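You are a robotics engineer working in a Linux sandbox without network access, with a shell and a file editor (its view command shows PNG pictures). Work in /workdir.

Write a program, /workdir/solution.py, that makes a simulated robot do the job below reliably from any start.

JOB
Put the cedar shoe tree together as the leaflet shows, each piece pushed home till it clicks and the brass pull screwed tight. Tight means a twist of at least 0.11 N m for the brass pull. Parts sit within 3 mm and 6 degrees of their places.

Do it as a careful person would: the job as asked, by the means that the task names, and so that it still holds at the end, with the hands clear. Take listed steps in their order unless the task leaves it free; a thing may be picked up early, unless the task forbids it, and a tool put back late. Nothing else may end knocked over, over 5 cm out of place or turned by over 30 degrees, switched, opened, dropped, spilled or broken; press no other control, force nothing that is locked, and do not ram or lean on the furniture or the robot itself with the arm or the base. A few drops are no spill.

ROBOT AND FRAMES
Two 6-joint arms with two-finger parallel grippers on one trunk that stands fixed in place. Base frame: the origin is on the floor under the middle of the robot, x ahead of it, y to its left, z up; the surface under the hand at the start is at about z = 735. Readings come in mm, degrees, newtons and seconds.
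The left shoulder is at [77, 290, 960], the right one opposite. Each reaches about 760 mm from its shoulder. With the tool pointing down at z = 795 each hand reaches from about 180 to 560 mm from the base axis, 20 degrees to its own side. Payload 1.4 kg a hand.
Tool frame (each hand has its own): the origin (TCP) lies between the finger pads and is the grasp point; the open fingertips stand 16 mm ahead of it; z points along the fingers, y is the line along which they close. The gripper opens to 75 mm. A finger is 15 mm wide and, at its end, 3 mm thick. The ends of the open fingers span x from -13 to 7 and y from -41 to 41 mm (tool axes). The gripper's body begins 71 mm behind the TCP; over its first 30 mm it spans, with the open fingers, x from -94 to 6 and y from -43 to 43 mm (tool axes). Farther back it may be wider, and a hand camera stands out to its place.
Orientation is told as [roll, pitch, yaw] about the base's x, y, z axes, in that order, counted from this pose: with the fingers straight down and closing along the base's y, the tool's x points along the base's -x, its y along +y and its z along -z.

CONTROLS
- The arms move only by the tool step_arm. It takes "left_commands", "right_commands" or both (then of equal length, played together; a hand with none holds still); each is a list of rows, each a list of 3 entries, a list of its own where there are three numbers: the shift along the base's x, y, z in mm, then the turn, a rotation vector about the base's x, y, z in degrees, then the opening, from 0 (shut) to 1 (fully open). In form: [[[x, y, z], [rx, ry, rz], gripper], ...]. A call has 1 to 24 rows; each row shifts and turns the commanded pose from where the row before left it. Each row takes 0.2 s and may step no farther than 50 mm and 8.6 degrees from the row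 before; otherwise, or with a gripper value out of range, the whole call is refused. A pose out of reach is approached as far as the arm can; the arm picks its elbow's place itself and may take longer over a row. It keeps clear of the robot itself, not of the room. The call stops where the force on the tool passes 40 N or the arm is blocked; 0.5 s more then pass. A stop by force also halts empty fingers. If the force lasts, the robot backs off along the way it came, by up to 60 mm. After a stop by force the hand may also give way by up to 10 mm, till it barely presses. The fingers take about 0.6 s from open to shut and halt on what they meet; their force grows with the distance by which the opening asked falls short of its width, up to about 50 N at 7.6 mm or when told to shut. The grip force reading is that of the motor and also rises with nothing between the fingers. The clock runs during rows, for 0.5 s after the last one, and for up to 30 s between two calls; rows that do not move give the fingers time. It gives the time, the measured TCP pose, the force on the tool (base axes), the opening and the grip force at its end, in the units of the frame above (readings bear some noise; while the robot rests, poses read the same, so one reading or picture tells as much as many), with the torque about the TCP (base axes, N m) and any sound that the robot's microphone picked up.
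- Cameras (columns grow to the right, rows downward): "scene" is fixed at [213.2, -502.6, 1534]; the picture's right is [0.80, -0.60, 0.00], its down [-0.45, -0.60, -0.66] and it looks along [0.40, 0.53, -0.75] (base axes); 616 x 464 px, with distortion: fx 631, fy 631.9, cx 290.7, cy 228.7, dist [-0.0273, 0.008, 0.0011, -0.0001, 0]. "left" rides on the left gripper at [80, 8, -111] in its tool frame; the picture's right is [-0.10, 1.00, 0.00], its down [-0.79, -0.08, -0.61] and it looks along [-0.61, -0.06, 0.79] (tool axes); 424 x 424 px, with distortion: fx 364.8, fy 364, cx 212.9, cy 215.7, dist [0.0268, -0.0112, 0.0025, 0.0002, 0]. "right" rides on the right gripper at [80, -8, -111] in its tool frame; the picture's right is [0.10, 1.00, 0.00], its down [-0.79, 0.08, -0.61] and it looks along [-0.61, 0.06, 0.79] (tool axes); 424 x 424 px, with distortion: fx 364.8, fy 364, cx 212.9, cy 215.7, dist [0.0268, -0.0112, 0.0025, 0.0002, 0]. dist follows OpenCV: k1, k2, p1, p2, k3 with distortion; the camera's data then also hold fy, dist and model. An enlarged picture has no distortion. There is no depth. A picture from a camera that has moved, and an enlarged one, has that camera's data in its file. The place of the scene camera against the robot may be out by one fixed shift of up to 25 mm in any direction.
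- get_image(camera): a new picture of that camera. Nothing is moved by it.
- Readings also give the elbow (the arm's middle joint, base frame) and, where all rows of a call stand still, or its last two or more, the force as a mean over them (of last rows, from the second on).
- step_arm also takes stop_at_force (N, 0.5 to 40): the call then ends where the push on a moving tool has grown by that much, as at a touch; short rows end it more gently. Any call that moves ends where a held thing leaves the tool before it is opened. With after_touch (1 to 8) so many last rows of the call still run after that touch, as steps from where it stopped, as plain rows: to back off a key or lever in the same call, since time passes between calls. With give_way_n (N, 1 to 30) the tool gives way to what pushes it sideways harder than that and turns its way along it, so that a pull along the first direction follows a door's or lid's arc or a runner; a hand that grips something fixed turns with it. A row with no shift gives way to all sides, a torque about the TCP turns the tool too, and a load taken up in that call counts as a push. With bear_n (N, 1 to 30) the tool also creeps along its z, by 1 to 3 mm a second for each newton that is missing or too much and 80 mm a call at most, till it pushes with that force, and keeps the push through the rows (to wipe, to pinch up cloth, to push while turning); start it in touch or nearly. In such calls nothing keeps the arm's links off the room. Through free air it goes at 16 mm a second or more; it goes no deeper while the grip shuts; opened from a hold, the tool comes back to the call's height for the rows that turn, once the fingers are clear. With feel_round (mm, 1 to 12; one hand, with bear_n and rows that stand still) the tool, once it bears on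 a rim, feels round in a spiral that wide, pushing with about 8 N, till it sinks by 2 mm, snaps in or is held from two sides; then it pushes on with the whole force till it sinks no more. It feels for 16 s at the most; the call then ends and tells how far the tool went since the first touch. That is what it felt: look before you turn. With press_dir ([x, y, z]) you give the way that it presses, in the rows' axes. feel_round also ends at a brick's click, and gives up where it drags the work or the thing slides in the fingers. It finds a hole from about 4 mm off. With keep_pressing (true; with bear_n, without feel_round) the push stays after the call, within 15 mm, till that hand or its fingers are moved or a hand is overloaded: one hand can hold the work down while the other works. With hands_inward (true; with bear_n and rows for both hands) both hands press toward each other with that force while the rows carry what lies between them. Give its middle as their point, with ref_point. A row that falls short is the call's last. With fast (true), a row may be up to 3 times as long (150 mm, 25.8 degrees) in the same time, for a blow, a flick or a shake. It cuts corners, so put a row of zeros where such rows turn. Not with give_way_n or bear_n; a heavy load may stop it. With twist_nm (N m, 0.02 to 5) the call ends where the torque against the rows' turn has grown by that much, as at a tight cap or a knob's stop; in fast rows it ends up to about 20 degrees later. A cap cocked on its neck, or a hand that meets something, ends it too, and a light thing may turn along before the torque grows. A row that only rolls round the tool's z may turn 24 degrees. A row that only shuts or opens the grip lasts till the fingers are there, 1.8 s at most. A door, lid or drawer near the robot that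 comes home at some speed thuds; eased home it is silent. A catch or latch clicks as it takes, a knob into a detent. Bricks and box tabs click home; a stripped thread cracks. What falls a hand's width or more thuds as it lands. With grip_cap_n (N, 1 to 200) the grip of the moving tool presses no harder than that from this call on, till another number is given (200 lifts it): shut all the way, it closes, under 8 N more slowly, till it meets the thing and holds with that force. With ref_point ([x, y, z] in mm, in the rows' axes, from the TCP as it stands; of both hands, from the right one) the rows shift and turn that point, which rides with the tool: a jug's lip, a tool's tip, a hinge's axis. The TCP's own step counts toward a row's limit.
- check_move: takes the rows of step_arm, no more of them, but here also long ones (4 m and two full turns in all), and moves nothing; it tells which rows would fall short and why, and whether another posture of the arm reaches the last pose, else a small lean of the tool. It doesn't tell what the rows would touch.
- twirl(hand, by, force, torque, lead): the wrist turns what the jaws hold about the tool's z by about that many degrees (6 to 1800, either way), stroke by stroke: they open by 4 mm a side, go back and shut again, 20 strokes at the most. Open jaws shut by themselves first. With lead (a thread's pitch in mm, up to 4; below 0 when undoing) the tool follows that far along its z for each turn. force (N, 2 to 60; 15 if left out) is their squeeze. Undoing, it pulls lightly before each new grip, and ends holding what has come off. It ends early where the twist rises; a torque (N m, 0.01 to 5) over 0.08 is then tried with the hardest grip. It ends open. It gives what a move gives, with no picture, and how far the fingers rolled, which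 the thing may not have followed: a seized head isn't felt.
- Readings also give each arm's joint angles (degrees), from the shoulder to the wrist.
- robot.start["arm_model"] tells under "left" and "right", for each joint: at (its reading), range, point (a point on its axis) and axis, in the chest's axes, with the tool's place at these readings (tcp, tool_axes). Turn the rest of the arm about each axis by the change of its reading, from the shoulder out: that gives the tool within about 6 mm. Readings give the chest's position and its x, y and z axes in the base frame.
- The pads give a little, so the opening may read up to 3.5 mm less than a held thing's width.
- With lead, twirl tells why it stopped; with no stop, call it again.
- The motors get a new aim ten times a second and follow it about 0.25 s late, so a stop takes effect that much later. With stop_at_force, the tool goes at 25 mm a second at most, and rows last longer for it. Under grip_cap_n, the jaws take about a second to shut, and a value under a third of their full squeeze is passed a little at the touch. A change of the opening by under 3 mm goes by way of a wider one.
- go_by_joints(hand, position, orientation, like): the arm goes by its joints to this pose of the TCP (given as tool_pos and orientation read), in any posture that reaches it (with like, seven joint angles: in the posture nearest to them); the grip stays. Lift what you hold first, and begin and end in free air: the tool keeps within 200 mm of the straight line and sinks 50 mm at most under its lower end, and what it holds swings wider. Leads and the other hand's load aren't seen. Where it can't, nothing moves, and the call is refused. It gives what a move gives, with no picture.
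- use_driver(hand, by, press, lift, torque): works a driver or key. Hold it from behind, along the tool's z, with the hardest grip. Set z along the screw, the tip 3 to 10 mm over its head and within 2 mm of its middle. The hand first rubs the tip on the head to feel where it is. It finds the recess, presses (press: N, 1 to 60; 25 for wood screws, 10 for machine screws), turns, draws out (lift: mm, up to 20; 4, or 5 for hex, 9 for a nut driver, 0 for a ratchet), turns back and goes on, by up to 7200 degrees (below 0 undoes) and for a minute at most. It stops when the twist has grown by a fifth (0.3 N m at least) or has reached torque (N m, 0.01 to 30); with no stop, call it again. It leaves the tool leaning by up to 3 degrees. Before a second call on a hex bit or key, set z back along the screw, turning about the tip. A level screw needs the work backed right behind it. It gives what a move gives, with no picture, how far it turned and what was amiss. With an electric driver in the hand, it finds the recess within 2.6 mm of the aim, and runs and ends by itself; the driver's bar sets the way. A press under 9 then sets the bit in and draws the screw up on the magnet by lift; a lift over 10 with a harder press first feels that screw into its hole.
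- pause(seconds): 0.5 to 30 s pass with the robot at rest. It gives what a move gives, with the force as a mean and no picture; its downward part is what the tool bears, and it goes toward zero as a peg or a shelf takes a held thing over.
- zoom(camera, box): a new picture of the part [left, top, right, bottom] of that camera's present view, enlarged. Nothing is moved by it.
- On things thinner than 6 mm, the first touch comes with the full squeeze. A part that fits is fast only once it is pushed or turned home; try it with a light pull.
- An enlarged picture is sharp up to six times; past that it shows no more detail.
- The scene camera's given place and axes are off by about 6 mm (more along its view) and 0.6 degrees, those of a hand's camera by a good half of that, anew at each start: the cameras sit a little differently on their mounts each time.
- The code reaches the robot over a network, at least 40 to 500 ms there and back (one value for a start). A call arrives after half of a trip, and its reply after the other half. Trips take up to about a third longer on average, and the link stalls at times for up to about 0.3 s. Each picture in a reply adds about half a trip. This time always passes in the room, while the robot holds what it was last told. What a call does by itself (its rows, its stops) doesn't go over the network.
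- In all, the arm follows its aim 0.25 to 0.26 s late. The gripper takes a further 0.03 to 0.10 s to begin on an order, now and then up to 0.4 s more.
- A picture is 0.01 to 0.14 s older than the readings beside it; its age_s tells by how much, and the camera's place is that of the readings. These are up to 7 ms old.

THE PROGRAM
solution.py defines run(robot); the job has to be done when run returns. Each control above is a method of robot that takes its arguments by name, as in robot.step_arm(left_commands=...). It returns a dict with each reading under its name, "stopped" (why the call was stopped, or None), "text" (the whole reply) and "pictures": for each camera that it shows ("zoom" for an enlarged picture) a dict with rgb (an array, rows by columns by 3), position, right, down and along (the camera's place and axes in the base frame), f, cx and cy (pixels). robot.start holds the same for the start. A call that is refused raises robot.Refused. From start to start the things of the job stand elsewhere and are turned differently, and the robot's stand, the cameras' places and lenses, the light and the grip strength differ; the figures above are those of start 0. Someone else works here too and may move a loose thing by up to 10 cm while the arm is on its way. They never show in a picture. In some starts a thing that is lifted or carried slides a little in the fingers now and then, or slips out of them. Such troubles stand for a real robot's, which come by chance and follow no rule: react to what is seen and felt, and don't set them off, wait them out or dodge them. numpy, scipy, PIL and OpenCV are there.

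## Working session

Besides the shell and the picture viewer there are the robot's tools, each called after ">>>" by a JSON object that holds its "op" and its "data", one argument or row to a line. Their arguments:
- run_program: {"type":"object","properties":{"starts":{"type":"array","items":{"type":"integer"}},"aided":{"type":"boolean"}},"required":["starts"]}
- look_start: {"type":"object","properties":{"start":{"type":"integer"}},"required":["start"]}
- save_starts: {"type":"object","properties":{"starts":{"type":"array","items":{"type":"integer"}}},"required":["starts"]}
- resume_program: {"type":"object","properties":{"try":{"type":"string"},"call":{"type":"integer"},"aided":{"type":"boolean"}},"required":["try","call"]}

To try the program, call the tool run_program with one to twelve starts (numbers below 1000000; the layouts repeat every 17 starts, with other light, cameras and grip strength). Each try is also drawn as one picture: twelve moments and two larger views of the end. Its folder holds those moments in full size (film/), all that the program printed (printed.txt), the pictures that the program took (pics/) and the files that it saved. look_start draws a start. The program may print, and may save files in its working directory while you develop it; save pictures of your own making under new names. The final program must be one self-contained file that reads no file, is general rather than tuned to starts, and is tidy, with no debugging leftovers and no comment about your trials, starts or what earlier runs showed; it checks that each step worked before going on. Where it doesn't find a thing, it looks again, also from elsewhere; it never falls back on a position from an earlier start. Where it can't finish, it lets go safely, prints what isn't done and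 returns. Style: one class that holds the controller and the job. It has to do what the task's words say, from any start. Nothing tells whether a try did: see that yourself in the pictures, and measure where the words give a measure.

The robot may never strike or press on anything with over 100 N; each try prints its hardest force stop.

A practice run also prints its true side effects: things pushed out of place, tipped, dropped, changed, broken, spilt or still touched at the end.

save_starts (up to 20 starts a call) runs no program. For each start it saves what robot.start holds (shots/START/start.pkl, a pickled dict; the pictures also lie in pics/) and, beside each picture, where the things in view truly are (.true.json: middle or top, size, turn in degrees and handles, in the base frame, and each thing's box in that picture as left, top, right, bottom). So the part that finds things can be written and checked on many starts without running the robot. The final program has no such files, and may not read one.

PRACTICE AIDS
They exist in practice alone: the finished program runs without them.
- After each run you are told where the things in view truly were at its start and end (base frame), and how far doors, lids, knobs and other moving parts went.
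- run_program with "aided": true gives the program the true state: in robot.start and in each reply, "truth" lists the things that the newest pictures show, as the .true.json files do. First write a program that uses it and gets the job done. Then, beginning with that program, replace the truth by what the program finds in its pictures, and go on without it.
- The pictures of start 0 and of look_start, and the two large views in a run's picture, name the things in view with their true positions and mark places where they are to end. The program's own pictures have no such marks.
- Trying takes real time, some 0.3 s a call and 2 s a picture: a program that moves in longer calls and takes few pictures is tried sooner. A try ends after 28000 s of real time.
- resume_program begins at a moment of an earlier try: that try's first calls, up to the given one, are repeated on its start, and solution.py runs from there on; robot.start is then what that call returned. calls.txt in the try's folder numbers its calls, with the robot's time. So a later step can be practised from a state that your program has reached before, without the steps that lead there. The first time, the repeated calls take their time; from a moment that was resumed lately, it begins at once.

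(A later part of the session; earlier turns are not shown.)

```bash
cd /workdir; cat src/00_head.py src/02_helpers.py
```

```text
"""Puts the cedar shoe tree together: side wing, two tubes, heel block, brass pull.

The arms are soft and their readings are some degrees off, so every part is located by fitting
its outline in the hand cameras' pictures. One Kalman filter holds the parts' poses, the arms'
joint offsets and the cameras' mounts. Lengths are in mm, angles in degrees, forces in N.
"""
from functools import partial
from itertools import product
from types import SimpleNamespace as Record

import cv2
import numpy as np
from scipy.ndimage import gaussian_filter1d, map_coordinates
from scipy.spatial import ConvexHull, KDTree
from scipy.spatial.transform import Rotation

TABLE = 735.0
FULL_GAP = 75.0
DOWN = np.diag([-1.0, 1.0, -1.0, 1.0])
JOINTS = [0, 1, 3, 4, 5, 6]
STIFFNESS = np.array([80.0, 80.0, 80.0, 10.0, 10.0, 10.0])  # N m per radian
FRICTION = np.array([0.18, 0.35, 0.25, 0.2, 0.15, 0.2])  # lag of a moving joint
LEEWAY = np.array([[6, 6, 22, 8, 8, 9], [6, 6, 10, 8, 8, 9]]).T  # kept from the joints' limits

# A finger's sections in the tool frame: z, front x, back x, inner y, outer y.
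FINGER = np.array([[16, 3.5, -3.3, 0, 2.5], [15.3, 6.4, -5.3, 0, 2.7], [0, 6.5, -18.7, 0, 4],
                   [-12, 6.3, -29.6, 0.9, 7.7], [-20, 6.9, -34.8, 0.9, 10.5],
                   [-35, 6.8, -49.7, 1.7, 16.9], [-60, 7, -92, 1.5, 27]])
# The gripper's body and its camera: half the width, and the corners' x and z.
HAND = [(45, [(-64, -45), (-94, -62), (-94, -100), (-45, -160), (8, -160), (8, -45)]),
        (20, [(8, -100), (97, -98), (100, -120), (8, -160)])]
STRETCHED = 50  # with its elbow bent less than this, an arm swings easily
SHELF = (185.0, 915.0)  # front and top of the robot's own shelf
LEAFLET = (590.0, 0.35)  # foot and slope of the leaflet, for a hand that leans toward it
# How far beyond its outline a solid of each kind is taken to hide edges.
MARGINS = {"wood": 1.2, "brass": 1.2, "dark": 0.7, "hole": 2.5}

# Spots on the table to look at, and where a hand hovers to see what it is about to grip.
LOOKOUTS = [("right", (490, -180)), ("left", (460, 80)), ("right", (480, -400)),
            ("right", (590, -50)), ("right", (650, -290)), ("left", (570, 150)),
            ("right", (370, -80)), ("left", (360, 60)), ("right", (350, -300)),
            ("left", (450, 260)), ("left", (290, 260)), ("left", (270, 90)),
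            ("right", (270, -100))]
HOVER = (25, 0, -95)
NEAR = 480  # up to here the arms are steady enough to join parts
FARTHEST = 700.0  # beyond this there is only the leaflet, with its drawings of the parts
# Spots of the table that are checked for other things before a part is put down.
CELLS = np.array(list(product(range(220, 560, 8), range(-440, 441, 8), [TABLE])))

# Where the parts belong in the toe's frame, and how deep a tube sits in a block.
WING_SEAT = (0, -0.8, 0)
TUBE_SEATS = [(-35.5, 1, 14), (-35.5, 1, 36)]
HEEL_SEAT = (-68.5, -2.2, 0)
PULL_SEAT = (-90.5, -2.2, 50)
SOCKET = 20.0
# Aims tried one after another at a hole: across the camera's view, and along it.
SEARCH = [(0, 0), (0, 1.8), (0, -1.8), (1.8, 0), (-1.8, 0), (0, 3.6), (0, -3.6), (1.8, 2),
          (-1.8, 2), (1.8, -2), (-1.8, -2)]
TIGHT = 0.24  # N m as read: the 0.11 asked for, plus the joints' friction and noise

# The ways in which a part can lie, the usual one first.
TUBE_RESTS = [dict(yaws=range(-180, 0, 6), height=height) for height in (13.5, 0.0)]
WING_RESTS = [{}, dict(side=90, tilt=90), dict(side=-90, tilt=139, rock=19)]
HEEL_RESTS = [{}, dict(tilt=90), dict(side=90, tilt=94, rock=12), dict(side=-90, tilt=94, rock=-12)]
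PULL_RESTS = [dict(yaws=[0]), dict(yaws=range(0, 360, 20), tilt=74), dict(yaws=[0], tilt=180)]

# How a part is gripped: fingertips' place in its frame (or in a base frame within that), the
# hand's yaws and leans (the first is best), its largest roll, turns that make no difference to the
# grip, how far back the fingers clear the part, their gap round it, its width, the squeeze.
Grip = partial(Record, base=np.eye(4), yaws=[0], leans=[0], roll=0, turns=[0], width=0)
TOE_GRIP = Grip(tip=(37, 11.5, 6), yaws=(180, 174, 186), leans=(22, 16, 10), roll=24, clearance=55,
                gap=75, width=51, force=40)
PAIR_GRIP = Grip(tip=(5, -5, 6), yaws=[180], leans=(20, 14, 26), roll=4, clearance=60, gap=75,
                 width=68, force=40)
WING_GRIP = Grip(tip=(36, -28.5, 5), yaws=(180, 174, 168, 162, 186, 192), leans=(20, 15, 10),
                 roll=20, clearance=55, gap=58, width=24, force=35)
TUBE_GRIP = Grip(tip=(-8, 0, -8), yaws=(0, 6, -6), leans=(20, 16), roll=24, turns=(0, 180),
                 clearance=40, gap=30, width=8, force=45)
HEEL_GRIP = Grip(tip=(-20, 0, 12), yaws=(0, 6, -6, 12, -12), leans=(16, 12, 8), roll=20,
                 clearance=60, gap=72, width=52, force=40)
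SCREW_GRIP = Grip(tip=(0, 0, 8), turns=(-30, -60, 0, -90), clearance=45, gap=46, width=24, force=35)
# The parted fingertips, just above the toe's front, before they hold it down. For the long work
# of screwing they are set farther from its nose, since it creeps out from under them.
STEADY_GRIP, LASTING_GRIP = (
    Grip(tip=tip, yaws=(180, 170, 190), leans=(38, 34), clearance=50, gap=26, width=26)
    for tip in [(90, 0, 31), (78, 0, 35)])
# The way and the height of the wing's upper edge as it rolls from its back onto its foot.
ROLLING = np.array([(0, 0, 28), (24, 0, 25), (36, 0, 22.5), (43, 0, 18), (48, 0, 11), (53, 0, 8)])
# The hand's yaws and leans for laying a part elsewhere, and for tipping a toppled one up.
SHIFTING = [(0, (30, 35, 20, 10)), (180, (30, 20, 10))]
TIPPING = [(180, [42]), (0, [-32])]
TIPPED_BY = 74

# What a piece of work needs round a part: free areas (x from, x to, y from, y to) and hand poses
# within reach (arm, fingertips, yaw, lean).
WING_WORK = Record(areas=[(-25, 120, -74, 44)],
                   poses=[("right", (36, -52, 13), 180, 20), ("right", (42, -66, 5), 180, 20),
                          ("right", (5, -5, 6), 180, 20), ("right", (37, 11.5, 6), 180, 22),
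                          ("right", (65, -5, 87), 180, 20)])
REAR_WORK = Record(areas=[(-10, 120, -46, 42), (-195, 0, -20, 20), (-175, -60, -44, 40)],
                   poses=[("right", (90, 0, 23), 180, 38), ("right", (168, 0, 90), 180, 38),
                          ("right", (5, -5, 6), 180, 20), ("left", (-25, 1, 72), 0, 20),
                          ("left", (-135, 1, 75), 0, 20), ("left", (-43, 1, 6), 0, 20),
                          ("left", (-135, -2, 8), 0, 16), ("left", (-90, -2, 58), -20, 0),
                          ("left", (-90, -2, 90), 30, 0), ("left", (-90, -2, 58), 60, 0)])
# The part of the tube rest that lies under one tube.
BED = [[x, y, 4] for x in range(-44, 45, 11) for y in (-17, 0, 17)]

# Corners of the wooden parts. Toe and wing share a frame: x runs from the rear face to the tip.
# The heel's x points out of its drilled face. All stand on z = 0.

Trouble = RuntimeError


def among(thing, things):
    return any(thing is other for other in things)


def frame(shift=(0, 0, 0), turn=(0, 0, 0)):
    """A pose from a position and a rotation vector."""
    pose = np.eye(4)
    pose[:3, :3] = cv2.Rodrigues(np.radians(np.asarray(turn, float)))[0]
    pose[:3, 3] = shift
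    return pose


def inverse(pose):
    return np.linalg.inv(pose)


def rotvec(matrix):
    return Rotation.from_matrix(matrix[:3, :3]).as_rotvec(degrees=True)


def twist(start, end):
    """Shift and turn from one pose to another, in the first one's axes."""
    step = inverse(start) @ end
    return np.r_[step[:3, 3], rotvec(step)]


def stride(start, end):
    """Shift and turn from one pose to another, in the base's axes."""
    return np.r_[end[:3, 3] - start[:3, 3], rotvec(end[:3, :3] @ start[:3, :3].T)]


def apart(first, second):
    return np.linalg.norm(first[:3, 3] - second[:3, 3])


def nudged(pose, step):
    return pose @ frame(step[:3], step[3:])


def shifted(pose, shift):
    return frame(shift) @ pose


def between(start, end, share):
    step = stride(start, end) * share
    pose = frame(turn=step[3:]) @ start
    pose[:3, 3] = start[:3, 3] + step[:3]
    return pose


def apply(pose, points):
    return np.asarray(points, float) @ pose[:3, :3].T + pose[:3, 3]


def heading(pose):
    return np.degrees(np.arctan2(pose[1, 0], pose[0, 0]))


def on_table(x, y, yaw):
    return frame((x, y, TABLE), (0, 0, yaw))


def paced(start, goals, speed):
    """Poses a row apart on straight lines through the goals, slower at both ends."""
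    poses = [start]
    for goal in goals:
        first, step = poses[-1], stride(poses[-1], goal)
        length = max(np.linalg.norm(step[:3]), 6 * np.linalg.norm(step[3:]))
        if length > 0.01:
            shares = np.linspace(0, 1, 2 + int(length / speed))[1:]
            poses += [between(first, goal, share) for share in shares]
    if len(poses) == 1:
        return poses
    while np.linalg.norm(stride(*poses[-2:])) > 10:
        poses.insert(-1, between(*poses[-2:], 0.55))
    if np.linalg.norm(stride(*poses[:2])) > 20:
        poses.insert(1, between(*poses[:2], 0.35))
    return poses[1:]


def room(site, areas, points):
    """How far each point stays from these areas round a site."""
    x, y, _ = apply(inverse(site), points).T
    return np.min([np.max([x0 - x, x - x1, y0 - y, y - y1], 0) for x0, x1, y0, y1 in areas], 0)


def hand_pose(tip, yaw, lean=0.0, roll=0.0):
    """The tool with its fingertips at tip, its body toward yaw, leaning to its camera's side."""
    return (frame(tip, (0, 0, yaw)) @ frame(turn=(roll, 0, 0)) @ frame(turn=(0, -lean, 0))
            @ DOWN @ frame((0, 0, -16)))


def piece(points, material, axis=(0, 0, 1)):
    """A convex solid with its corners, its bounding planes and, if it is round, its axis."""
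    hull = ConvexHull(points)
    planes = np.unique(hull.equations.round(4), axis=0)
    return Record(points=np.asarray(points, float)[hull.vertices], planes=planes,
                  material=material, axis=np.array(axis, float))


def carved(corners):
    return piece([[float(v) for v in c.split(",")] for c in corners.split()], "wood")


def turned(profile, pose=np.eye(4), material="brass"):
    """A round piece from (z, radius) pairs."""
    angles = np.radians(np.arange(0, 360, 15))
    rings = [np.c_[r * np.cos(angles), r * np.sin(angles), z + 0 * angles] for z, r in profile]
    return piece(apply(pose, np.vstack(rings)), material, pose[:3, 2])


def placed(part, pose):
    return piece(apply(pose, part.points), part.material, pose[:3, :3] @ part.axis)


def resting(pieces, yaws=range(0, 360, 12), side=0, tilt=0, rock=0, height=0.0):
    """A way to lie: tilted toward one side, rolled on along that side, so high over the table.
    The yaws are those at which it looks different."""
    pose = frame(turn=tilt * frame(turn=(0, 0, side))[:3, 1]) @ frame(turn=(0, 0, -rock))
    lowest = min(apply(pose, part.points)[:, 2].min() for part in pieces)
    return Record(pose=shifted(pose, (0, 0, height - lowest)), yaws=yaws, side=side, tilt=tilt)


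def rest_of(thing, pose):
    """The thing's way to lie that is nearest to this pose."""
    return min(thing.rests, key=lambda rest: np.linalg.norm(
        (pose[2] - rest.pose[2] - (0, 0, 0, TABLE)) * (30, 30, 30, 1)))


def settled(thing, pose):
    """Where a thing comes to lie that is let go at this pose."""
    rest = rest_of(thing, pose)
    yaw = heading(pose @ inverse(rest.pose)) if len(rest.yaws) > 1 else 0.0
    return on_table(*pose[:2, 3], yaw) @ rest.pose


def toppled(thing):
    return thing is not None and not thing.holder and thing.pose[2, 2] < 0.9


def relay_grip(thing, rest, yaw, leans):
    """A grip round the middle of a thing that lies this way; the leans count from the vertical."""
    points, lowest = thing.pieces[0].points, 1 + 6.5 * abs(np.sin(np.radians(leans[0])))
    yaw, leans = rest.side + yaw, np.add(leans, rest.tilt * np.cos(np.radians(yaw)))
    pose = hand_pose((points.min(0) + points.max(0)) / 2, yaw, leans[0])
    tip, width = apply(pose, (3, 0, 27)), np.ptp(points @ pose[:3, 1])
    tip += rest.pose[2, :3] * max(0.0, lowest - apply(rest.pose, tip)[2])
    turns = (20, 0, 40, 60, 80, -20, -40, -60, -80) if len(rest.yaws) == 1 else [0]
    return Grip(tip=tip, yaws=[yaw], leans=leans, turns=turns, clearance=width / 2 + 33,
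                gap=min(width + 22, FULL_GAP), width=width, force=35)


def rolling_grip(rest):
    """The shut fingertips just above the upper edge of a toppled wing; x is the way it rolls."""
    edge = apply(rest.pose, (37, -40.7 if rest.side > 0 else -16, 0))
    base = inverse(rest.pose) @ frame(edge * [1, 1, 0], (0, 0, -rest.side)) @ frame((-2.5, 0, 0))
    return Grip(base=base, tip=(0, 0, edge[2] + 6), leans=(10, 20, 0, 30), clearance=50, gap=0,
                turns=(90, 70, 110, 45, 0, -45, -70, -90, -110))


def widest_gap(pose, points):
    """How far the fingers can open at this tool pose without touching one of these points."""
    x, y, z = apply(inverse(pose), points).T
    beside = (x > -35) & (x < 15) & (z > -30) & (z < 22)
    return 2 * (np.abs(y[beside]).min(initial=FULL_GAP) - 6)


def gripper_pieces(gap):
    """Both fingertips first, then the rest of the fingers and the body."""
    levels = [np.array([[x, y + gap / 2, z] for x in (front, back) for y in (inner, outer)])
              for z, front, back, inner, outer in FINGER]
    spans = [levels[:3]] + [levels[i:i + 2] for i in range(2, len(levels) - 1)]
    fingers = [piece(np.vstack(span) * [1, side, 1], "dark") for span in spans for side in (1, -1)]
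    body = [[x, y, z] for x in (-94, 8) for y in (-80, 80) for z in (-100, -58)]
    return fingers + [piece(body, "dark")]


def forward(arm, q):
    """Tool pose and Jacobian (per degree) at these joint angles."""
    pose, axes, points = np.eye(4), [], []
    for axis, point, angle in zip(arm.axes, arm.points, q - arm.zero):
        axes.append(pose[:3, :3] @ axis)
        points.append(apply(pose, point))
        joint = frame(turn=axis * angle)
        joint[:3, 3] = point - joint[:3, :3] @ point
        pose = pose @ joint
    pose = pose @ arm.zero_pose
    axes = np.array(axes)
    return pose, np.vstack([np.radians(np.cross(axes, pose[:3, 3] - points)).T, axes.T])


def joints_for(arm, goal, q, margin=0.0):
    """Joint angles near q that come nearest to this tool pose, and by how much they miss it."""
    weight = np.array([1, 1, 1, 4, 4, 4.0])
    low, high = (arm.limits + margin * np.array([1, -1])).T
    q = np.clip(q, low, high)
    for _ in range(40):
        pose, jacobian = forward(arm, q)
        miss = stride(pose, goal) * weight
        jacobian, damping = jacobian * weight[:, None], 0.03 + 0.005 * np.linalg.norm(miss)
        for _ in range(3):
            step = np.linalg.solve(jacobian.T @ jacobian + damping * np.eye(6), jacobian.T @ miss)
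            barred = ((q <= low) & (step < 0)) | ((q >= high) & (step > 0))
            if not barred.any():
                break
            jacobian[:, barred] = 0
        if np.abs(step).max() < 0.001:
            break
        q = np.clip(q + step * min(1.0, 20 / np.abs(step).max()), low, high)
    return q, np.linalg.norm(miss)


def attainable(arm, pose, q):
    """The nearest pose that the arm reaches from these joint angles, short of its limits."""
    return forward(arm, joints_for(arm, pose, q, LEEWAY - 3.0)[0])[0]


def camera_pose(picture):
    axes = np.transpose([picture["right"], picture["down"], picture["along"]])
    return frame(picture["position"], rotvec(axes))


def project(view, points):
    return points[:, :2] / np.maximum(points[:, 2:], 1.0) * view.focal + view.centre


def sample(image, pixels):
    return map_coordinates(image, [pixels[..., 1], pixels[..., 0]], order=1, mode="nearest")


def shows(mask, pixels):
    column, row = np.moveaxis(pixels.round().astype(int), -1, 0)
    return mask[row.clip(0, mask.shape[0] - 1), column.clip(0, mask.shape[1] - 1)]


def colour_maps(view, rgb, table):
    """Per material: a signal that falls across its edge, where it is, and where it is not."""
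    red, green, blue = (rgb * table[1] / table).transpose(2, 0, 1)
    r, g, b = ((cv2.GaussianBlur(rgb, (0, 0), 0.8) + 6) / table).transpose(2, 0, 1)
    ruddy, yellow = np.log(r / g), np.log(g / b)
    view.signal = {"wood": red - green, "brass": green - 0.27 * red - 0.9 * blue,
                   "dark": -0.5 * red, "hole": -0.5 * red}
    view.patch = {"wood": (ruddy > 0.22) & (yellow < 0.55), "brass": yellow > 0.48}
    view.inside = {"wood": view.patch["wood"], "dark": (r < 0.55) & (ruddy < 0.2), "hole": r < 0.35,
                   "brass": (yellow > 0.6) | ((b < 0.55) & (yellow > 2 * ruddy))}
    view.outside = {"wood": (ruddy < 0.12) & (yellow < 0.25), "dark": r > 0.55,
                    "brass": (yellow < 0.42) | (ruddy > 0.3), "hole": (ruddy > 0.22) & (r > 0.2)}
    view.murky = ((g < 0.36) & (ruddy < 0.15) & (yellow < 0.25)) | (r < 0.17)
    view.bare = (g > 0.36) & (np.abs(ruddy) < 0.12) & (np.abs(yellow) < 0.25)


def bare_beside(view, tube):
    """The share of bare table in what shows on both sides of a tube (camera frame)."""
    beside = apply(tube, list(product(range(-30, 31, 6), (-10, 10), [0])))
    return shows(view.bare, project(view, beside)).mean()


def outline(view, part, pose, spacing):
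    """Points along a convex piece's outline (camera frame), with outward picture normals."""
    corners = apply(pose, part.points)
    corners = corners[corners[:, 2] > 12]
    if len(corners) < 4:
        return np.zeros((0, 3)), np.zeros((0, 2))
    pixels = project(view, corners)
    ring = cv2.convexHull(pixels.astype(np.float32), returnPoints=False)[:, 0]
    after = np.roll(ring, -1)
    sides = pixels[after] - pixels[ring]
    lengths = np.linalg.norm(sides, axis=1) + 1e-9
    ends = np.r_[0, np.cumsum(lengths)]
    along = np.arange(spacing / 2, ends[-1], spacing)
    side = np.searchsorted(ends, along) - 1
    share = ((along - ends[side]) / lengths[side])[:, None]
    first, second = corners[ring[side]], corners[after[side]]
    near, far = (1 - share) / first[:, 2:], share / second[:, 2:]
    normals = sides[side][:, ::-1] * [1, -1] / lengths[side, None]
    return (first * near + second * far) / (near + far), normals


def covered(points, material, solids):
    """Which outline points lie behind a solid, or before brass, a hole or their own material."""
    hidden = np.zeros(len(points), bool)
    for kind, planes in solids:
        slope = points @ planes[:, :3].T
        cut = -planes[:, 3] / np.where(np.abs(slope) < 1e-9, 1e-9, slope)
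        enter = np.where(slope < 0, cut, 0).max(1)
        leave = np.where(slope > 0, cut, np.inf).min(1)
        hidden |= (enter < leave) & ((enter < 1) | (kind in (material, "brass", "hole")))
    return hidden


def solid(part, pose, margin):
    planes = part.planes @ inverse(pose)
    planes[:, 3] -= margin
    return part.material, planes


def glancing_rim(part, rays, outward):
    """Width of the rim in which polished brass mirrors its background and so seems to end."""
    slant = 1 - (rays @ part.axis) ** 2 / (rays ** 2).sum(1) + 1e-6
    sideways = np.clip(1 - (outward @ part.axis) ** 2 / slant, 0, 1)
    return 0.11 * (part.material == "brass") * sideways / np.maximum(slant, 0.15)


def find_edges(view, pixels, normals, material, reach):
    """Distance along each normal to the material's edge, and whether there is one."""
    steps = np.arange(-reach - 3, reach + 3.01, 0.5)
    track = pixels[:, None] + normals[:, None] * steps[None, :, None]
    fall = -gaussian_filter1d(sample(view.signal[material], track), 1.6, axis=1, order=1)
    sharp = fall - gaussian_filter1d(fall, 6.0, axis=1) > 0.3
    inside, outside = shows(view.inside[material], track), shows(view.outside[material], track)
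    fitting = (inside[:, :-12] | inside[:, 2:-10]) & (outside[:, 12:] | outside[:, 10:-2])
    score = (fall * sharp)[:, 6:-6] * fitting * np.exp(-0.5 * (steps[6:-6] / reach) ** 2)
    best, index = score.argmax(1) + 6, np.arange(len(pixels))
    before, peak, after = fall[index, best - 1], fall[index, best], fall[index, best + 1]
    fine = np.clip(0.5 * (before - after) / np.minimum(before - 2 * peak + after, -1e-9), -1, 1)
    return steps[best] + 0.5 * fine, score.max(1) > 0.5
```

```bash
cd /workdir; cat src/03_core.py
```

```text
class ShoeTreeJob:
    """The controller (sensing, seeing, moving) and the steps of the job."""

    def __init__(self, robot):
        self.robot = robot
        self.left, self.right = self.arms = [self.make_arm("left", 0), self.make_arm("right", 12)]
        along_x = frame(turn=(0, 90, 0))
        tube = [turned([(-53.5, 2.8), (-51.3, 4.5), (51.3, 4.5), (53.5, 2.8)], along_x)]
        pull = [turned([(12, 7.7), (16, 12.3), (24.3, 12.3), (27.3, 8.5), (28.7, 3)]),
                turned([(0, 7.7), (12, 7.7)])]
        stud = turned([(50, 3), (60.5, 3), (62, 1.8)], frame((-22, 0, 0)))
        self.hand = [piece([[x, y, z] for x, z in corners for y in (-half, half)], "dark")
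                     for half, corners in HAND]
        self.things = []
        self.toe = self.make_thing("toe block", [carved(TOE_CORNERS)], TOE_GRIP)
        self.toe.holes = [turned([(-0.2, 4.8), (0, 4.8)], frame((0, y, z + 0.6)) @ along_x, "hole")
                          for _, y, z in TUBE_SEATS]
        self.wing = self.make_thing("side wing", [carved(WING_CORNERS)], WING_GRIP, WING_RESTS)
        self.heel = self.make_thing("heel block", [carved(HEEL_CORNERS), stud], HEEL_GRIP,
                                    HEEL_RESTS)
        self.tubes = [self.make_thing(name, tube, TUBE_GRIP, TUBE_RESTS, spin=3)
                      for name in ("first tube", "second tube")]
        self.pull = self.make_thing("brass pull", pull, SCREW_GRIP, PULL_RESTS, spin=5)
        self.beds, self.surveyed, self.bare = {}, *np.zeros((2, len(CELLS)), bool)
        arm_spread = [1.5, 2, 2, 2.5, 2.5, 2.5, 4, 3, 5, 0.3, 0.3, 0.3]
        self.cov = np.diag(np.r_[arm_spread, arm_spread, np.zeros(6 * len(self.things))] ** 2)
        self.clicks = self.fitted = 0
        self.sense(robot.start)
        for arm in self.arms:
            arm.command, arm.opening = arm.read, min(1.0, arm.gap / FULL_GAP)
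            arm.camera = inverse(arm.read) @ camera_pose(robot.start["pictures"][arm.name])

    def make_arm(self, name, slot):
        start = self.robot.start
        model = start["arm_model"][name]
        chest = np.eye(4)
        chest[:3, :3], chest[:3, 3] = np.transpose(start["chest axes"]), start["chest position"]
        axes = np.array(model["axis"])[JOINTS] @ chest[:3, :3].T
        tool = Rotation.from_matrix(chest[:3, :3] @ np.transpose(model["tool_axes"]))
        return Record(name=name, slot=slot, zero=np.array(model["at"])[JOINTS],
                      limits=np.array(model["range"])[JOINTS],
                      axes=axes / np.linalg.norm(axes, axis=1)[:, None],
                      points=apply(chest, np.array(model["point"])[JOINTS]),
                      zero_pose=frame(apply(chest, model["tcp"]), tool.as_rotvec(degrees=True)),
                      offsets=np.zeros(6), mount=np.zeros(6), sag=np.zeros(6), way=np.zeros(6),
                      q=None, table_colour=None, calibrated=False, astray=False)

    def make_thing(self, name, pieces, grip, rests=({},), spin=None):
        """spin: the one of its six coordinates that its outline does not show."""
        thing = Record(name=name, pieces=pieces, grip=grip, spin=spin, holes=[], pose=None,
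                       origin=None, last=None, holder=None, seen=None,
                       rests=[resting(pieces, **rest) for rest in rests],
                       slot=24 + 6 * len(self.things), middle=pieces[0].points.mean(0))
        self.things.append(thing)
        return thing

    # ---- What is known: readings and the filter

    def sense(self, reply):
        """Takes in a reply's readings."""
        for arm in self.arms:
            turn = Rotation.from_euler("xyz", reply[arm.name + "_orientation"], degrees=True)
            pose = frame(reply[arm.name + "_tool_pos"], turn.as_rotvec(degrees=True)) @ DOWN
            self.note_pose(arm, pose, np.array(reply[arm.name + "_joint angles"])[JOINTS])
            arm.gap, arm.twist = reply[arm.name + "_finger_gap"], reply[arm.name + "_ft_torque"][2]
        self.clicks += "snap" in reply["text"] or "click" in reply["text"]
        return reply

    def note_pose(self, arm, pose, angles):
        """Notes a tool's pose as read. The joint offsets grow less sure as the arm moves."""
        q = joints_for(arm, pose, angles, -5.0)[0]
        if arm.q is not None:
            moved, index = np.abs(q - arm.q), arm.slot + np.arange(6)
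            self.cov[index, index] += (0.002 * moved + 0.0008 * moved.mean()
                                       + 0.01 * np.minimum(moved, 1.0))
        arm.read, arm.q = pose, q

    def tool(self, arm, change=None):
        """The true pose of an arm's tool."""
        extra = 0 if change is None else change[arm.slot:arm.slot + 6]
        return forward(arm, arm.q + arm.offsets + extra)[0]

    def where(self, thing, change=None):
        """The true pose of a thing in the base frame."""
        pose = thing.pose if change is None else nudged(thing.pose, change[thing.slot:][:6])
        return self.tool(thing.holder, change) @ pose if thing.holder else pose

    def camera(self, view, change=None):
        arm = view.arm
        mount = arm.mount + (0 if change is None else change[arm.slot + 6:arm.slot + 12])
        return self.tool(arm, change) @ shifted(arm.camera, mount[:3]) @ frame(turn=mount[3:])

    def seen_from(self, view, thing, change=None):
        """A thing's pose in the camera's frame; None stands for the camera's own gripper."""
        pose = self.where(thing, change) if thing else self.tool(view.arm, change)
        return inverse(self.camera(view, change)) @ pose

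    def sensitivity(self, view, thing, change):
        """How that pose changes with the filter's state."""
        slots = set(range(view.arm.slot, view.arm.slot + 12))
        if thing:
            slots |= set(range(thing.slot, thing.slot + 6))
            if thing.holder:
                slots |= set(range(thing.holder.slot, thing.holder.slot + 6))
        pose, jacobian = self.seen_from(view, thing, change), np.zeros((6, len(change)))
        for slot in slots:
            probe = change.copy()
            probe[slot] += 0.01
            jacobian[:, slot] = twist(pose, self.seen_from(view, thing, probe)) / 0.01
        return pose, jacobian

    def absorb(self, view, thing, fit):
        """Updates the filter with a fitted outline."""
        change = np.zeros(len(self.cov))
        for _ in range(3):
            pose, jacobian = self.sensitivity(view, thing, change)
            spread = jacobian @ self.cov @ jacobian.T + 0.12 ** 2 * np.eye(6)
            gain = self.cov @ jacobian.T @ np.linalg.inv(np.eye(6) + fit.weight @ spread)
            change = gain @ (fit.pull - fit.weight @ (twist(fit.pose, pose) - jacobian @ change))
        self.cov -= gain @ fit.weight @ jacobian @ self.cov
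        self.cov = (self.cov + self.cov.T) / 2
        for arm in self.arms:
            arm.offsets = arm.offsets + change[arm.slot:arm.slot + 6]
            arm.mount = arm.mount + change[arm.slot + 6:arm.slot + 12]
        for other in self.things:
            if other.pose is not None:
                other.pose = nudged(other.pose, change[other.slot:other.slot + 6])

    def doubt(self, thing, shift, turn, afresh=False):
        """Allows that a thing has moved: along the table, or between the fingers."""
        block = slice(thing.slot, thing.slot + 6)
        if afresh:
            self.cov[block, :] = self.cov[:, block] = 0
        if thing.holder:
            to_thing = np.kron(np.eye(2), thing.pose[:3, :3].T)
            to_thing[:3, 3:] = np.radians(np.cross(thing.pose[:3, :3].T, thing.pose[:3, 3])) * -1
            spread = to_thing * [shift, shift / 3, shift, turn / 2, turn, turn / 2]
        else:
            rise = min(shift, 3.0) * (thing.pose[2, 3] > TABLE + 40 or toppled(thing))
            rock = min(turn, 5.0) * toppled(thing)
            spread = np.kron(np.eye(2), thing.pose[:3, :3].T)
            spread *= [shift, shift, rise, rock, rock, turn]
        if thing.spin:
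            spread[thing.spin] = 0
        self.cov[block, block] += spread @ spread.T

    def lay(self, thing, pose, shift=3.0, turn=3.0):
        """Notes that a thing lies on the table at about this pose."""
        thing.holder, thing.pose = None, settled(thing, pose)
        self.doubt(thing, shift, turn, afresh=True)

    def forget(self, thing):
        """Notes that a thing has to be found anew, and where it was last."""
        if thing.pose is not None:
            thing.last = apply(self.where(thing), thing.middle)[:2]
        thing.holder = thing.pose = None

    # ---- Seeing

    def picture(self, arm):
        """A hand camera's view, taken once the arm has stopped swinging."""
        for _ in range(6):
            before, picture = arm.read, self.robot.get_image(camera=arm.name)["pictures"][arm.name]
            self.note_pose(arm, camera_pose(picture) @ inverse(arm.camera), arm.q)
            if np.linalg.norm(stride(before, arm.read)) < 2.2:
                break
        rgb = picture["rgb"].astype(np.float32)
        view = Record(arm=arm, size=np.array(rgb.shape[1::-1]),
                      focal=np.array([picture["f"], picture.get("fy", picture["f"])]),
                      centre=np.array([picture["cx"], picture["cy"]]))
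        lens = np.c_[np.r_[np.diag(view.focal), [[0, 0]]], np.r_[view.centre, 1]]
        grid = cv2.initUndistortRectifyMap(lens, np.array(picture.get("dist", np.zeros(5))), None,
                                           lens, rgb.shape[1::-1], cv2.CV_32FC1)
        rgb = cv2.remap(rgb, *grid, cv2.INTER_CUBIC, borderMode=cv2.BORDER_REPLICATE).clip(0)
        if arm.table_colour is None:
            arm.table_colour = np.median(rgb[20:170, 60:-60].reshape(-1, 3), axis=0) + 6
        colour_maps(view, rgb, arm.table_colour)
        view.grippers = {hand.name: gripper_pieces(hand.gap) for hand in self.arms}
        return view

    def solids(self, view, apart_from=None):
        """All known things and both grippers, as (piece, pose in the camera's frame)."""
        back, found = inverse(self.camera(view)), []
        for thing in self.things:
            if thing is not apart_from and thing.pose is not None:
                found += [(part, back @ self.where(thing)) for part in thing.pieces + thing.holes]
        for hand in self.arms:
            if hand is not apart_from:
                pose = back @ self.tool(hand)
                found += [(part, pose) for part in view.grippers[hand.name]]
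        return found

    def measure(self, view, pieces, pose, reach, others):
        """Edge offsets (mm) along the visible outline, and how a change of pose moves them."""
        rows, whole = [], 0
        for part in pieces:
            scale = max(apply(pose, part.points)[:, 2].mean(), 60) / view.focal[0]
            points, normals = outline(view, part, pose, max(2.0, 1.2 / scale))
            pixels = project(view, points)
            seam = 2.0 * (part.material == "wood")
            siblings = [solid(other, pose, 0.3 + seam * (other.material == "wood"))
                        for other in pieces if other is not part]
            keep = ~covered(points, part.material, siblings)
            whole += keep.sum()
            keep &= ((pixels > 5) & (pixels < view.size - 6)).all(1)
            keep[keep] = ~covered(points[keep], part.material, others)
            if not keep.any():
                continue
            points, normals, pixels = points[keep], normals[keep], pixels[keep]
            offsets, found = find_edges(view, pixels, normals, part.material,
                                        np.ceil(max(1.5, reach / scale)))
            refuted = (shows(view.outside[part.material] & ~view.murky, pixels - 2.5 * normals)
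                       | shows(view.inside[part.material] & ~view.murky, pixels + 2.5 * normals))
            scales = points[:, 2] / view.focal[0]
            outward = np.c_[normals, -(normals * points[:, :2]).sum(1) / points[:, 2]]
            outward = outward @ pose[:3, :3]
            lever = np.radians(np.cross(apply(inverse(pose), points), outward))
            sector = np.floor(np.arctan2(normals[:, 1], normals[:, 0]) * 4 / np.pi)
            rim = glancing_rim(part, points @ pose[:3, :3], outward)
            table = np.c_[outward, lever, scales, rim, offsets * scales + rim, found, sector]
            rows.append(table[found | refuted])
        rows = np.vstack(rows) if rows else np.zeros((0, 11))
        return rows[:, :8], rows[:, 8], rows[:, 9] > 0, rows[:, 10], whole

    def fit(self, view, thing, pieces, start, spread, reach):
        """Fits an outline from a guessed pose; quality is the share of it that lies on edges."""
        others = [solid(part, pose, MARGINS[part.material])
                  for part, pose in self.solids(view, thing or view.arm)]
        # Beside the pose, two biases are fitted: of all edges, and of the brass's mirroring rim.
        prior = np.diag(1 / np.r_[np.ones(6), 0.3, 0.05 if thing and thing.holder else 1.0] ** 2)
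        prior[:6, :6] = np.linalg.inv(spread + 0.12 ** 2 * np.eye(6))
        state, reaches = np.zeros(8), [reach]
        while reaches[-1] > 0.8:
            reaches.append(reaches[-1] * 0.75)
        for reach in reaches + reaches[-1:] * 2:
            pose = nudged(start, state[:6])
            slopes, offsets, found, sectors, whole = self.measure(view, pieces, pose, reach, others)
            if found.sum() < 8:
                return Record(quality=0.0, shown=len(found) / max(whole, 1), count=len(found))
            pixel, error = slopes[:, 6], offsets - slopes[:, 6:] @ state[6:]
            noise = np.hypot(np.hypot(0.25, 0.5 * pixel), 0.4 * reach)
            weights = found / noise ** 2 / (1 + (2 * error / noise) ** 2)
            normal = slopes.T @ (slopes * weights[:, None])
            state += np.linalg.solve(normal + prior, slopes.T @ (weights * error) - prior @ state)
        pull = slopes.T @ (weights * offsets)
        lump = normal[:6, 6:] @ np.linalg.inv(normal[6:, 6:] + prior[6:, 6:])
        close = found & (np.abs(error) < np.maximum(0.45, 0.8 * pixel) + 0.7 * slopes[:, 7])
        _, sector, crowd = np.unique(sectors, return_inverse=True, return_counts=True)
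        quality = np.average(close, weights=1 / np.maximum(crowd[sector], 4))
        strain = state @ prior @ state
        if among(thing, self.tubes) and not thing.holder:
            # Its outline hardly tells a tube on the rest from one on the table; the ground does.
            raised = np.sign(thing.pose[2, 3] - TABLE - 10)
            quality -= 2 * max(0.0, raised * (bare_beside(view, pose) - 0.55))
        return Record(pose=pose, weight=normal[:6, :6] - lump @ normal[6:, :6],
                      pull=pull[:6] - lump @ pull[6:], shown=len(found) / whole, count=len(found),
                      quality=quality - 0.01 * max(0.0, strain - 20), strain=strain)

    def expect(self, view, thing):
        """Where a thing should show in the camera's frame, and the covariance of that."""
        pose, jacobian = self.sensitivity(view, thing, np.zeros(len(self.cov)))
        return pose, jacobian @ self.cov @ jacobian.T

    def track(self, view, thing, pieces, needed=True):
        """Looks for pieces where they are expected. True: seen; False: gone; None: unclear."""
        before, best = self.cov, None
        for shift, turn, penalty in [(0.15, 0.15, 0.0), (4.0, 6.0, 0.06)][:1 + needed]:
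            self.cov = before.copy()
            if thing:
                self.doubt(thing, shift, turn)
            pose, spread = self.expect(view, thing)
            sigma = np.sqrt(np.abs(np.diag(spread)))
            reach = np.clip(2 * (sigma[:3].max() + 0.8 * sigma[3:].max()), 2.0, 10.0)
            fit = self.fit(view, thing, pieces, pose, spread, reach)
            fit.cov, fit.quality = self.cov, fit.quality - penalty
            fit.hidden = fit.count < (40 if not needed else 10 if fit.shown > 0.2 else 20)
            if not best or (fit.quality > best.quality and not fit.hidden):
                best = fit
            if best.hidden or best.quality > 0.92:
                break
        if best.hidden or best.quality < (0.88 if toppled(thing) else 0.6 if needed else 0.8):
            self.cov = before
            return None if best.hidden or best.quality > 0.5 else False
        self.cov = best.cov
        self.absorb(view, thing, best)
        return True

    def guesses(self, view, thing):
        """Poses on the table at which a thing's shape covers patches of its colour, best first."""
        material, camera = thing.pieces[0].material, self.camera(view)
        mask = cv2.morphologyEx(view.patch[material].astype(np.uint8), cv2.MORPH_CLOSE,
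                                np.ones((3, 3)))
        evidence = 2 * mask.astype(np.float32) - 1
        for part, pose in self.solids(view, thing):
            corners = apply(pose, part.points)
            if (corners[:, 2] > 12).all():
                hull = cv2.convexHull(project(view, corners).astype(np.int32))
                cv2.fillConvexPoly(evidence, hull, 0)
            elif part.material == "dark":
                evidence[view.murky] = 0

        def under(pixel, lying):
            """The thing, lying this way, where its outline shows round this pixel."""
            aim, centre = pixel, apply(lying, thing.middle)
            for _ in range(3):
                ray = camera[:3, :3] @ np.r_[(aim - view.centre) / view.focal, 1]
                spot = camera[:3, 3] + ray * (camera[2, 3] - centre[2]) / max(-ray[2], 0.1)
                pose = shifted(lying, spot - centre)
                corners = apply(inverse(camera) @ pose, thing.pieces[0].points)
                aim = aim + np.clip(pixel - project(view, corners).mean(0), -50, 50)
            return pose

        ways = [on_table(0, 0, yaw) @ rest.pose for rest in thing.rests for yaw in rest.yaws
                if not rest.tilt or thing.last is not None]
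        pad, found = 150, []
        padded = cv2.copyMakeBorder(evidence, pad, pad, pad, pad, cv2.BORDER_CONSTANT, value=0)
        _, _, boxes, middles = cv2.connectedComponentsWithStats((evidence > 0).astype(np.uint8))
        for (x, y, width, height, area), middle in zip(boxes[1:], middles[1:]):
            for lying in ways if area > 60 else []:
                pose = inverse(camera) @ under(middle, lying)
                shapes = [project(view, apply(pose, part.points)) - middle
                          for part in thing.pieces[:2] if part.material == material]
                half = int(np.abs(np.vstack(shapes)).max()) + 5
                if half > pad or pose[2, 3] > 2.1 * (camera[2, 3] - TABLE):
                    continue
                stamp = np.zeros((2 * half + 1, 2 * half + 1), np.float32)
                for shape in shapes:
                    hull = cv2.convexHull((8 * (shape + half)).astype(np.int32))
                    cv2.fillConvexPoly(stamp, hull, 1, shift=3)
                if area < 0.25 * stamp.sum():
                    continue
                rim = cv2.dilate(stamp, np.ones((7, 7))) - stamp
                window = padded[y + pad - half:y + height + pad + half,
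                                x + pad - half:x + width + pad + half]
                scores = cv2.matchTemplate(window, stamp / stamp.sum() - rim / rim.sum(),
                                           cv2.TM_CCORR)
                _, score, _, peak = cv2.minMaxLoc(scores)
                found.append((score, under(np.add(peak, (x, y)), lying)))
        found.sort(key=lambda guess: -guess[0])
        chosen = []
        for score, pose in found:
            gaps = [twist(pose @ frame(thing.middle), other @ frame(thing.middle))
                    for other in chosen]
            new = all(np.linalg.norm(gap[:3]) > 12 or np.linalg.norm(gap[3:]) > 21 for gap in gaps)
            if score > 0.8 and new and pose[0, 3] < FARTHEST and len(chosen) < 10:
                chosen.append(pose)
        if thing is self.pull and self.toe.pose is not None and not among(self.heel, self.things):
            chosen.append(self.over_stud(3, 0))
        return chosen

    def slips(self, thing):
        """Poses to which a held thing may have slid or swung round in the fingers."""
        down = -self.tool(thing.holder)[2, :3] * [1, 0, 1]
        return [frame(down * drop, (0, swing, 0)) @ thing.pose
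                for drop in (0, 10, -10, 20) for swing in (0, -15, 15, -30, 30)]

    def detect(self, view, thing):
        """Looks for a thing anywhere in this picture: on the table, or between the fingers."""
        known, before, fits = thing.pose, self.cov.copy(), []
        for pose in self.slips(thing) if thing.holder else self.guesses(view, thing):
            thing.pose = pose
            self.doubt(thing, 6.0, 8.0, afresh=True)
            fit = self.fit(view, thing, thing.pieces, *self.expect(view, thing), 5.0)
            if fit.quality > 0.75 and (fit.count > 25 if thing.holder else fit.shown > 0.6):
                unusual = not thing.holder and rest_of(thing, pose) is not thing.rests[0]
                fit.guess, fit.score = pose, 100 * fit.quality - fit.strain - 8 * unusual
                fits.append(fit)
        thing.pose, self.cov = known, before
        if not fits:
            return False
        fits.sort(key=lambda fit: -fit.score)
        best = fits[0]
        if known is not None:
            pose, spread = self.expect(view, thing)
            for fit in [fit for fit in fits if fit.quality > best.quality - 0.1]:
                gap = twist(pose, fit.pose)
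                blend = np.eye(6) + (spread + np.eye(6)) @ fit.weight
                alike = thing.holder or abs(fit.guess[2, 3] - known[2, 3]) < 5
                if alike and gap @ fit.weight @ np.linalg.solve(blend, gap) < 25:
                    self.absorb(view, thing, fit)
                    return True
        # Any small brass thing looks somewhat like the pull.
        if thing is self.pull and not thing.holder and (
                best.quality < 0.88 or best.shown < 0.9
                or (best.guess[2, 2] < 0.9 and best.pose[2, 3] > 520)):
            return False
        thing.pose = best.guess
        self.doubt(thing, 8.0 if thing.holder else 50.0, 15.0, afresh=True)
        self.absorb(view, thing, best)
        return True
```

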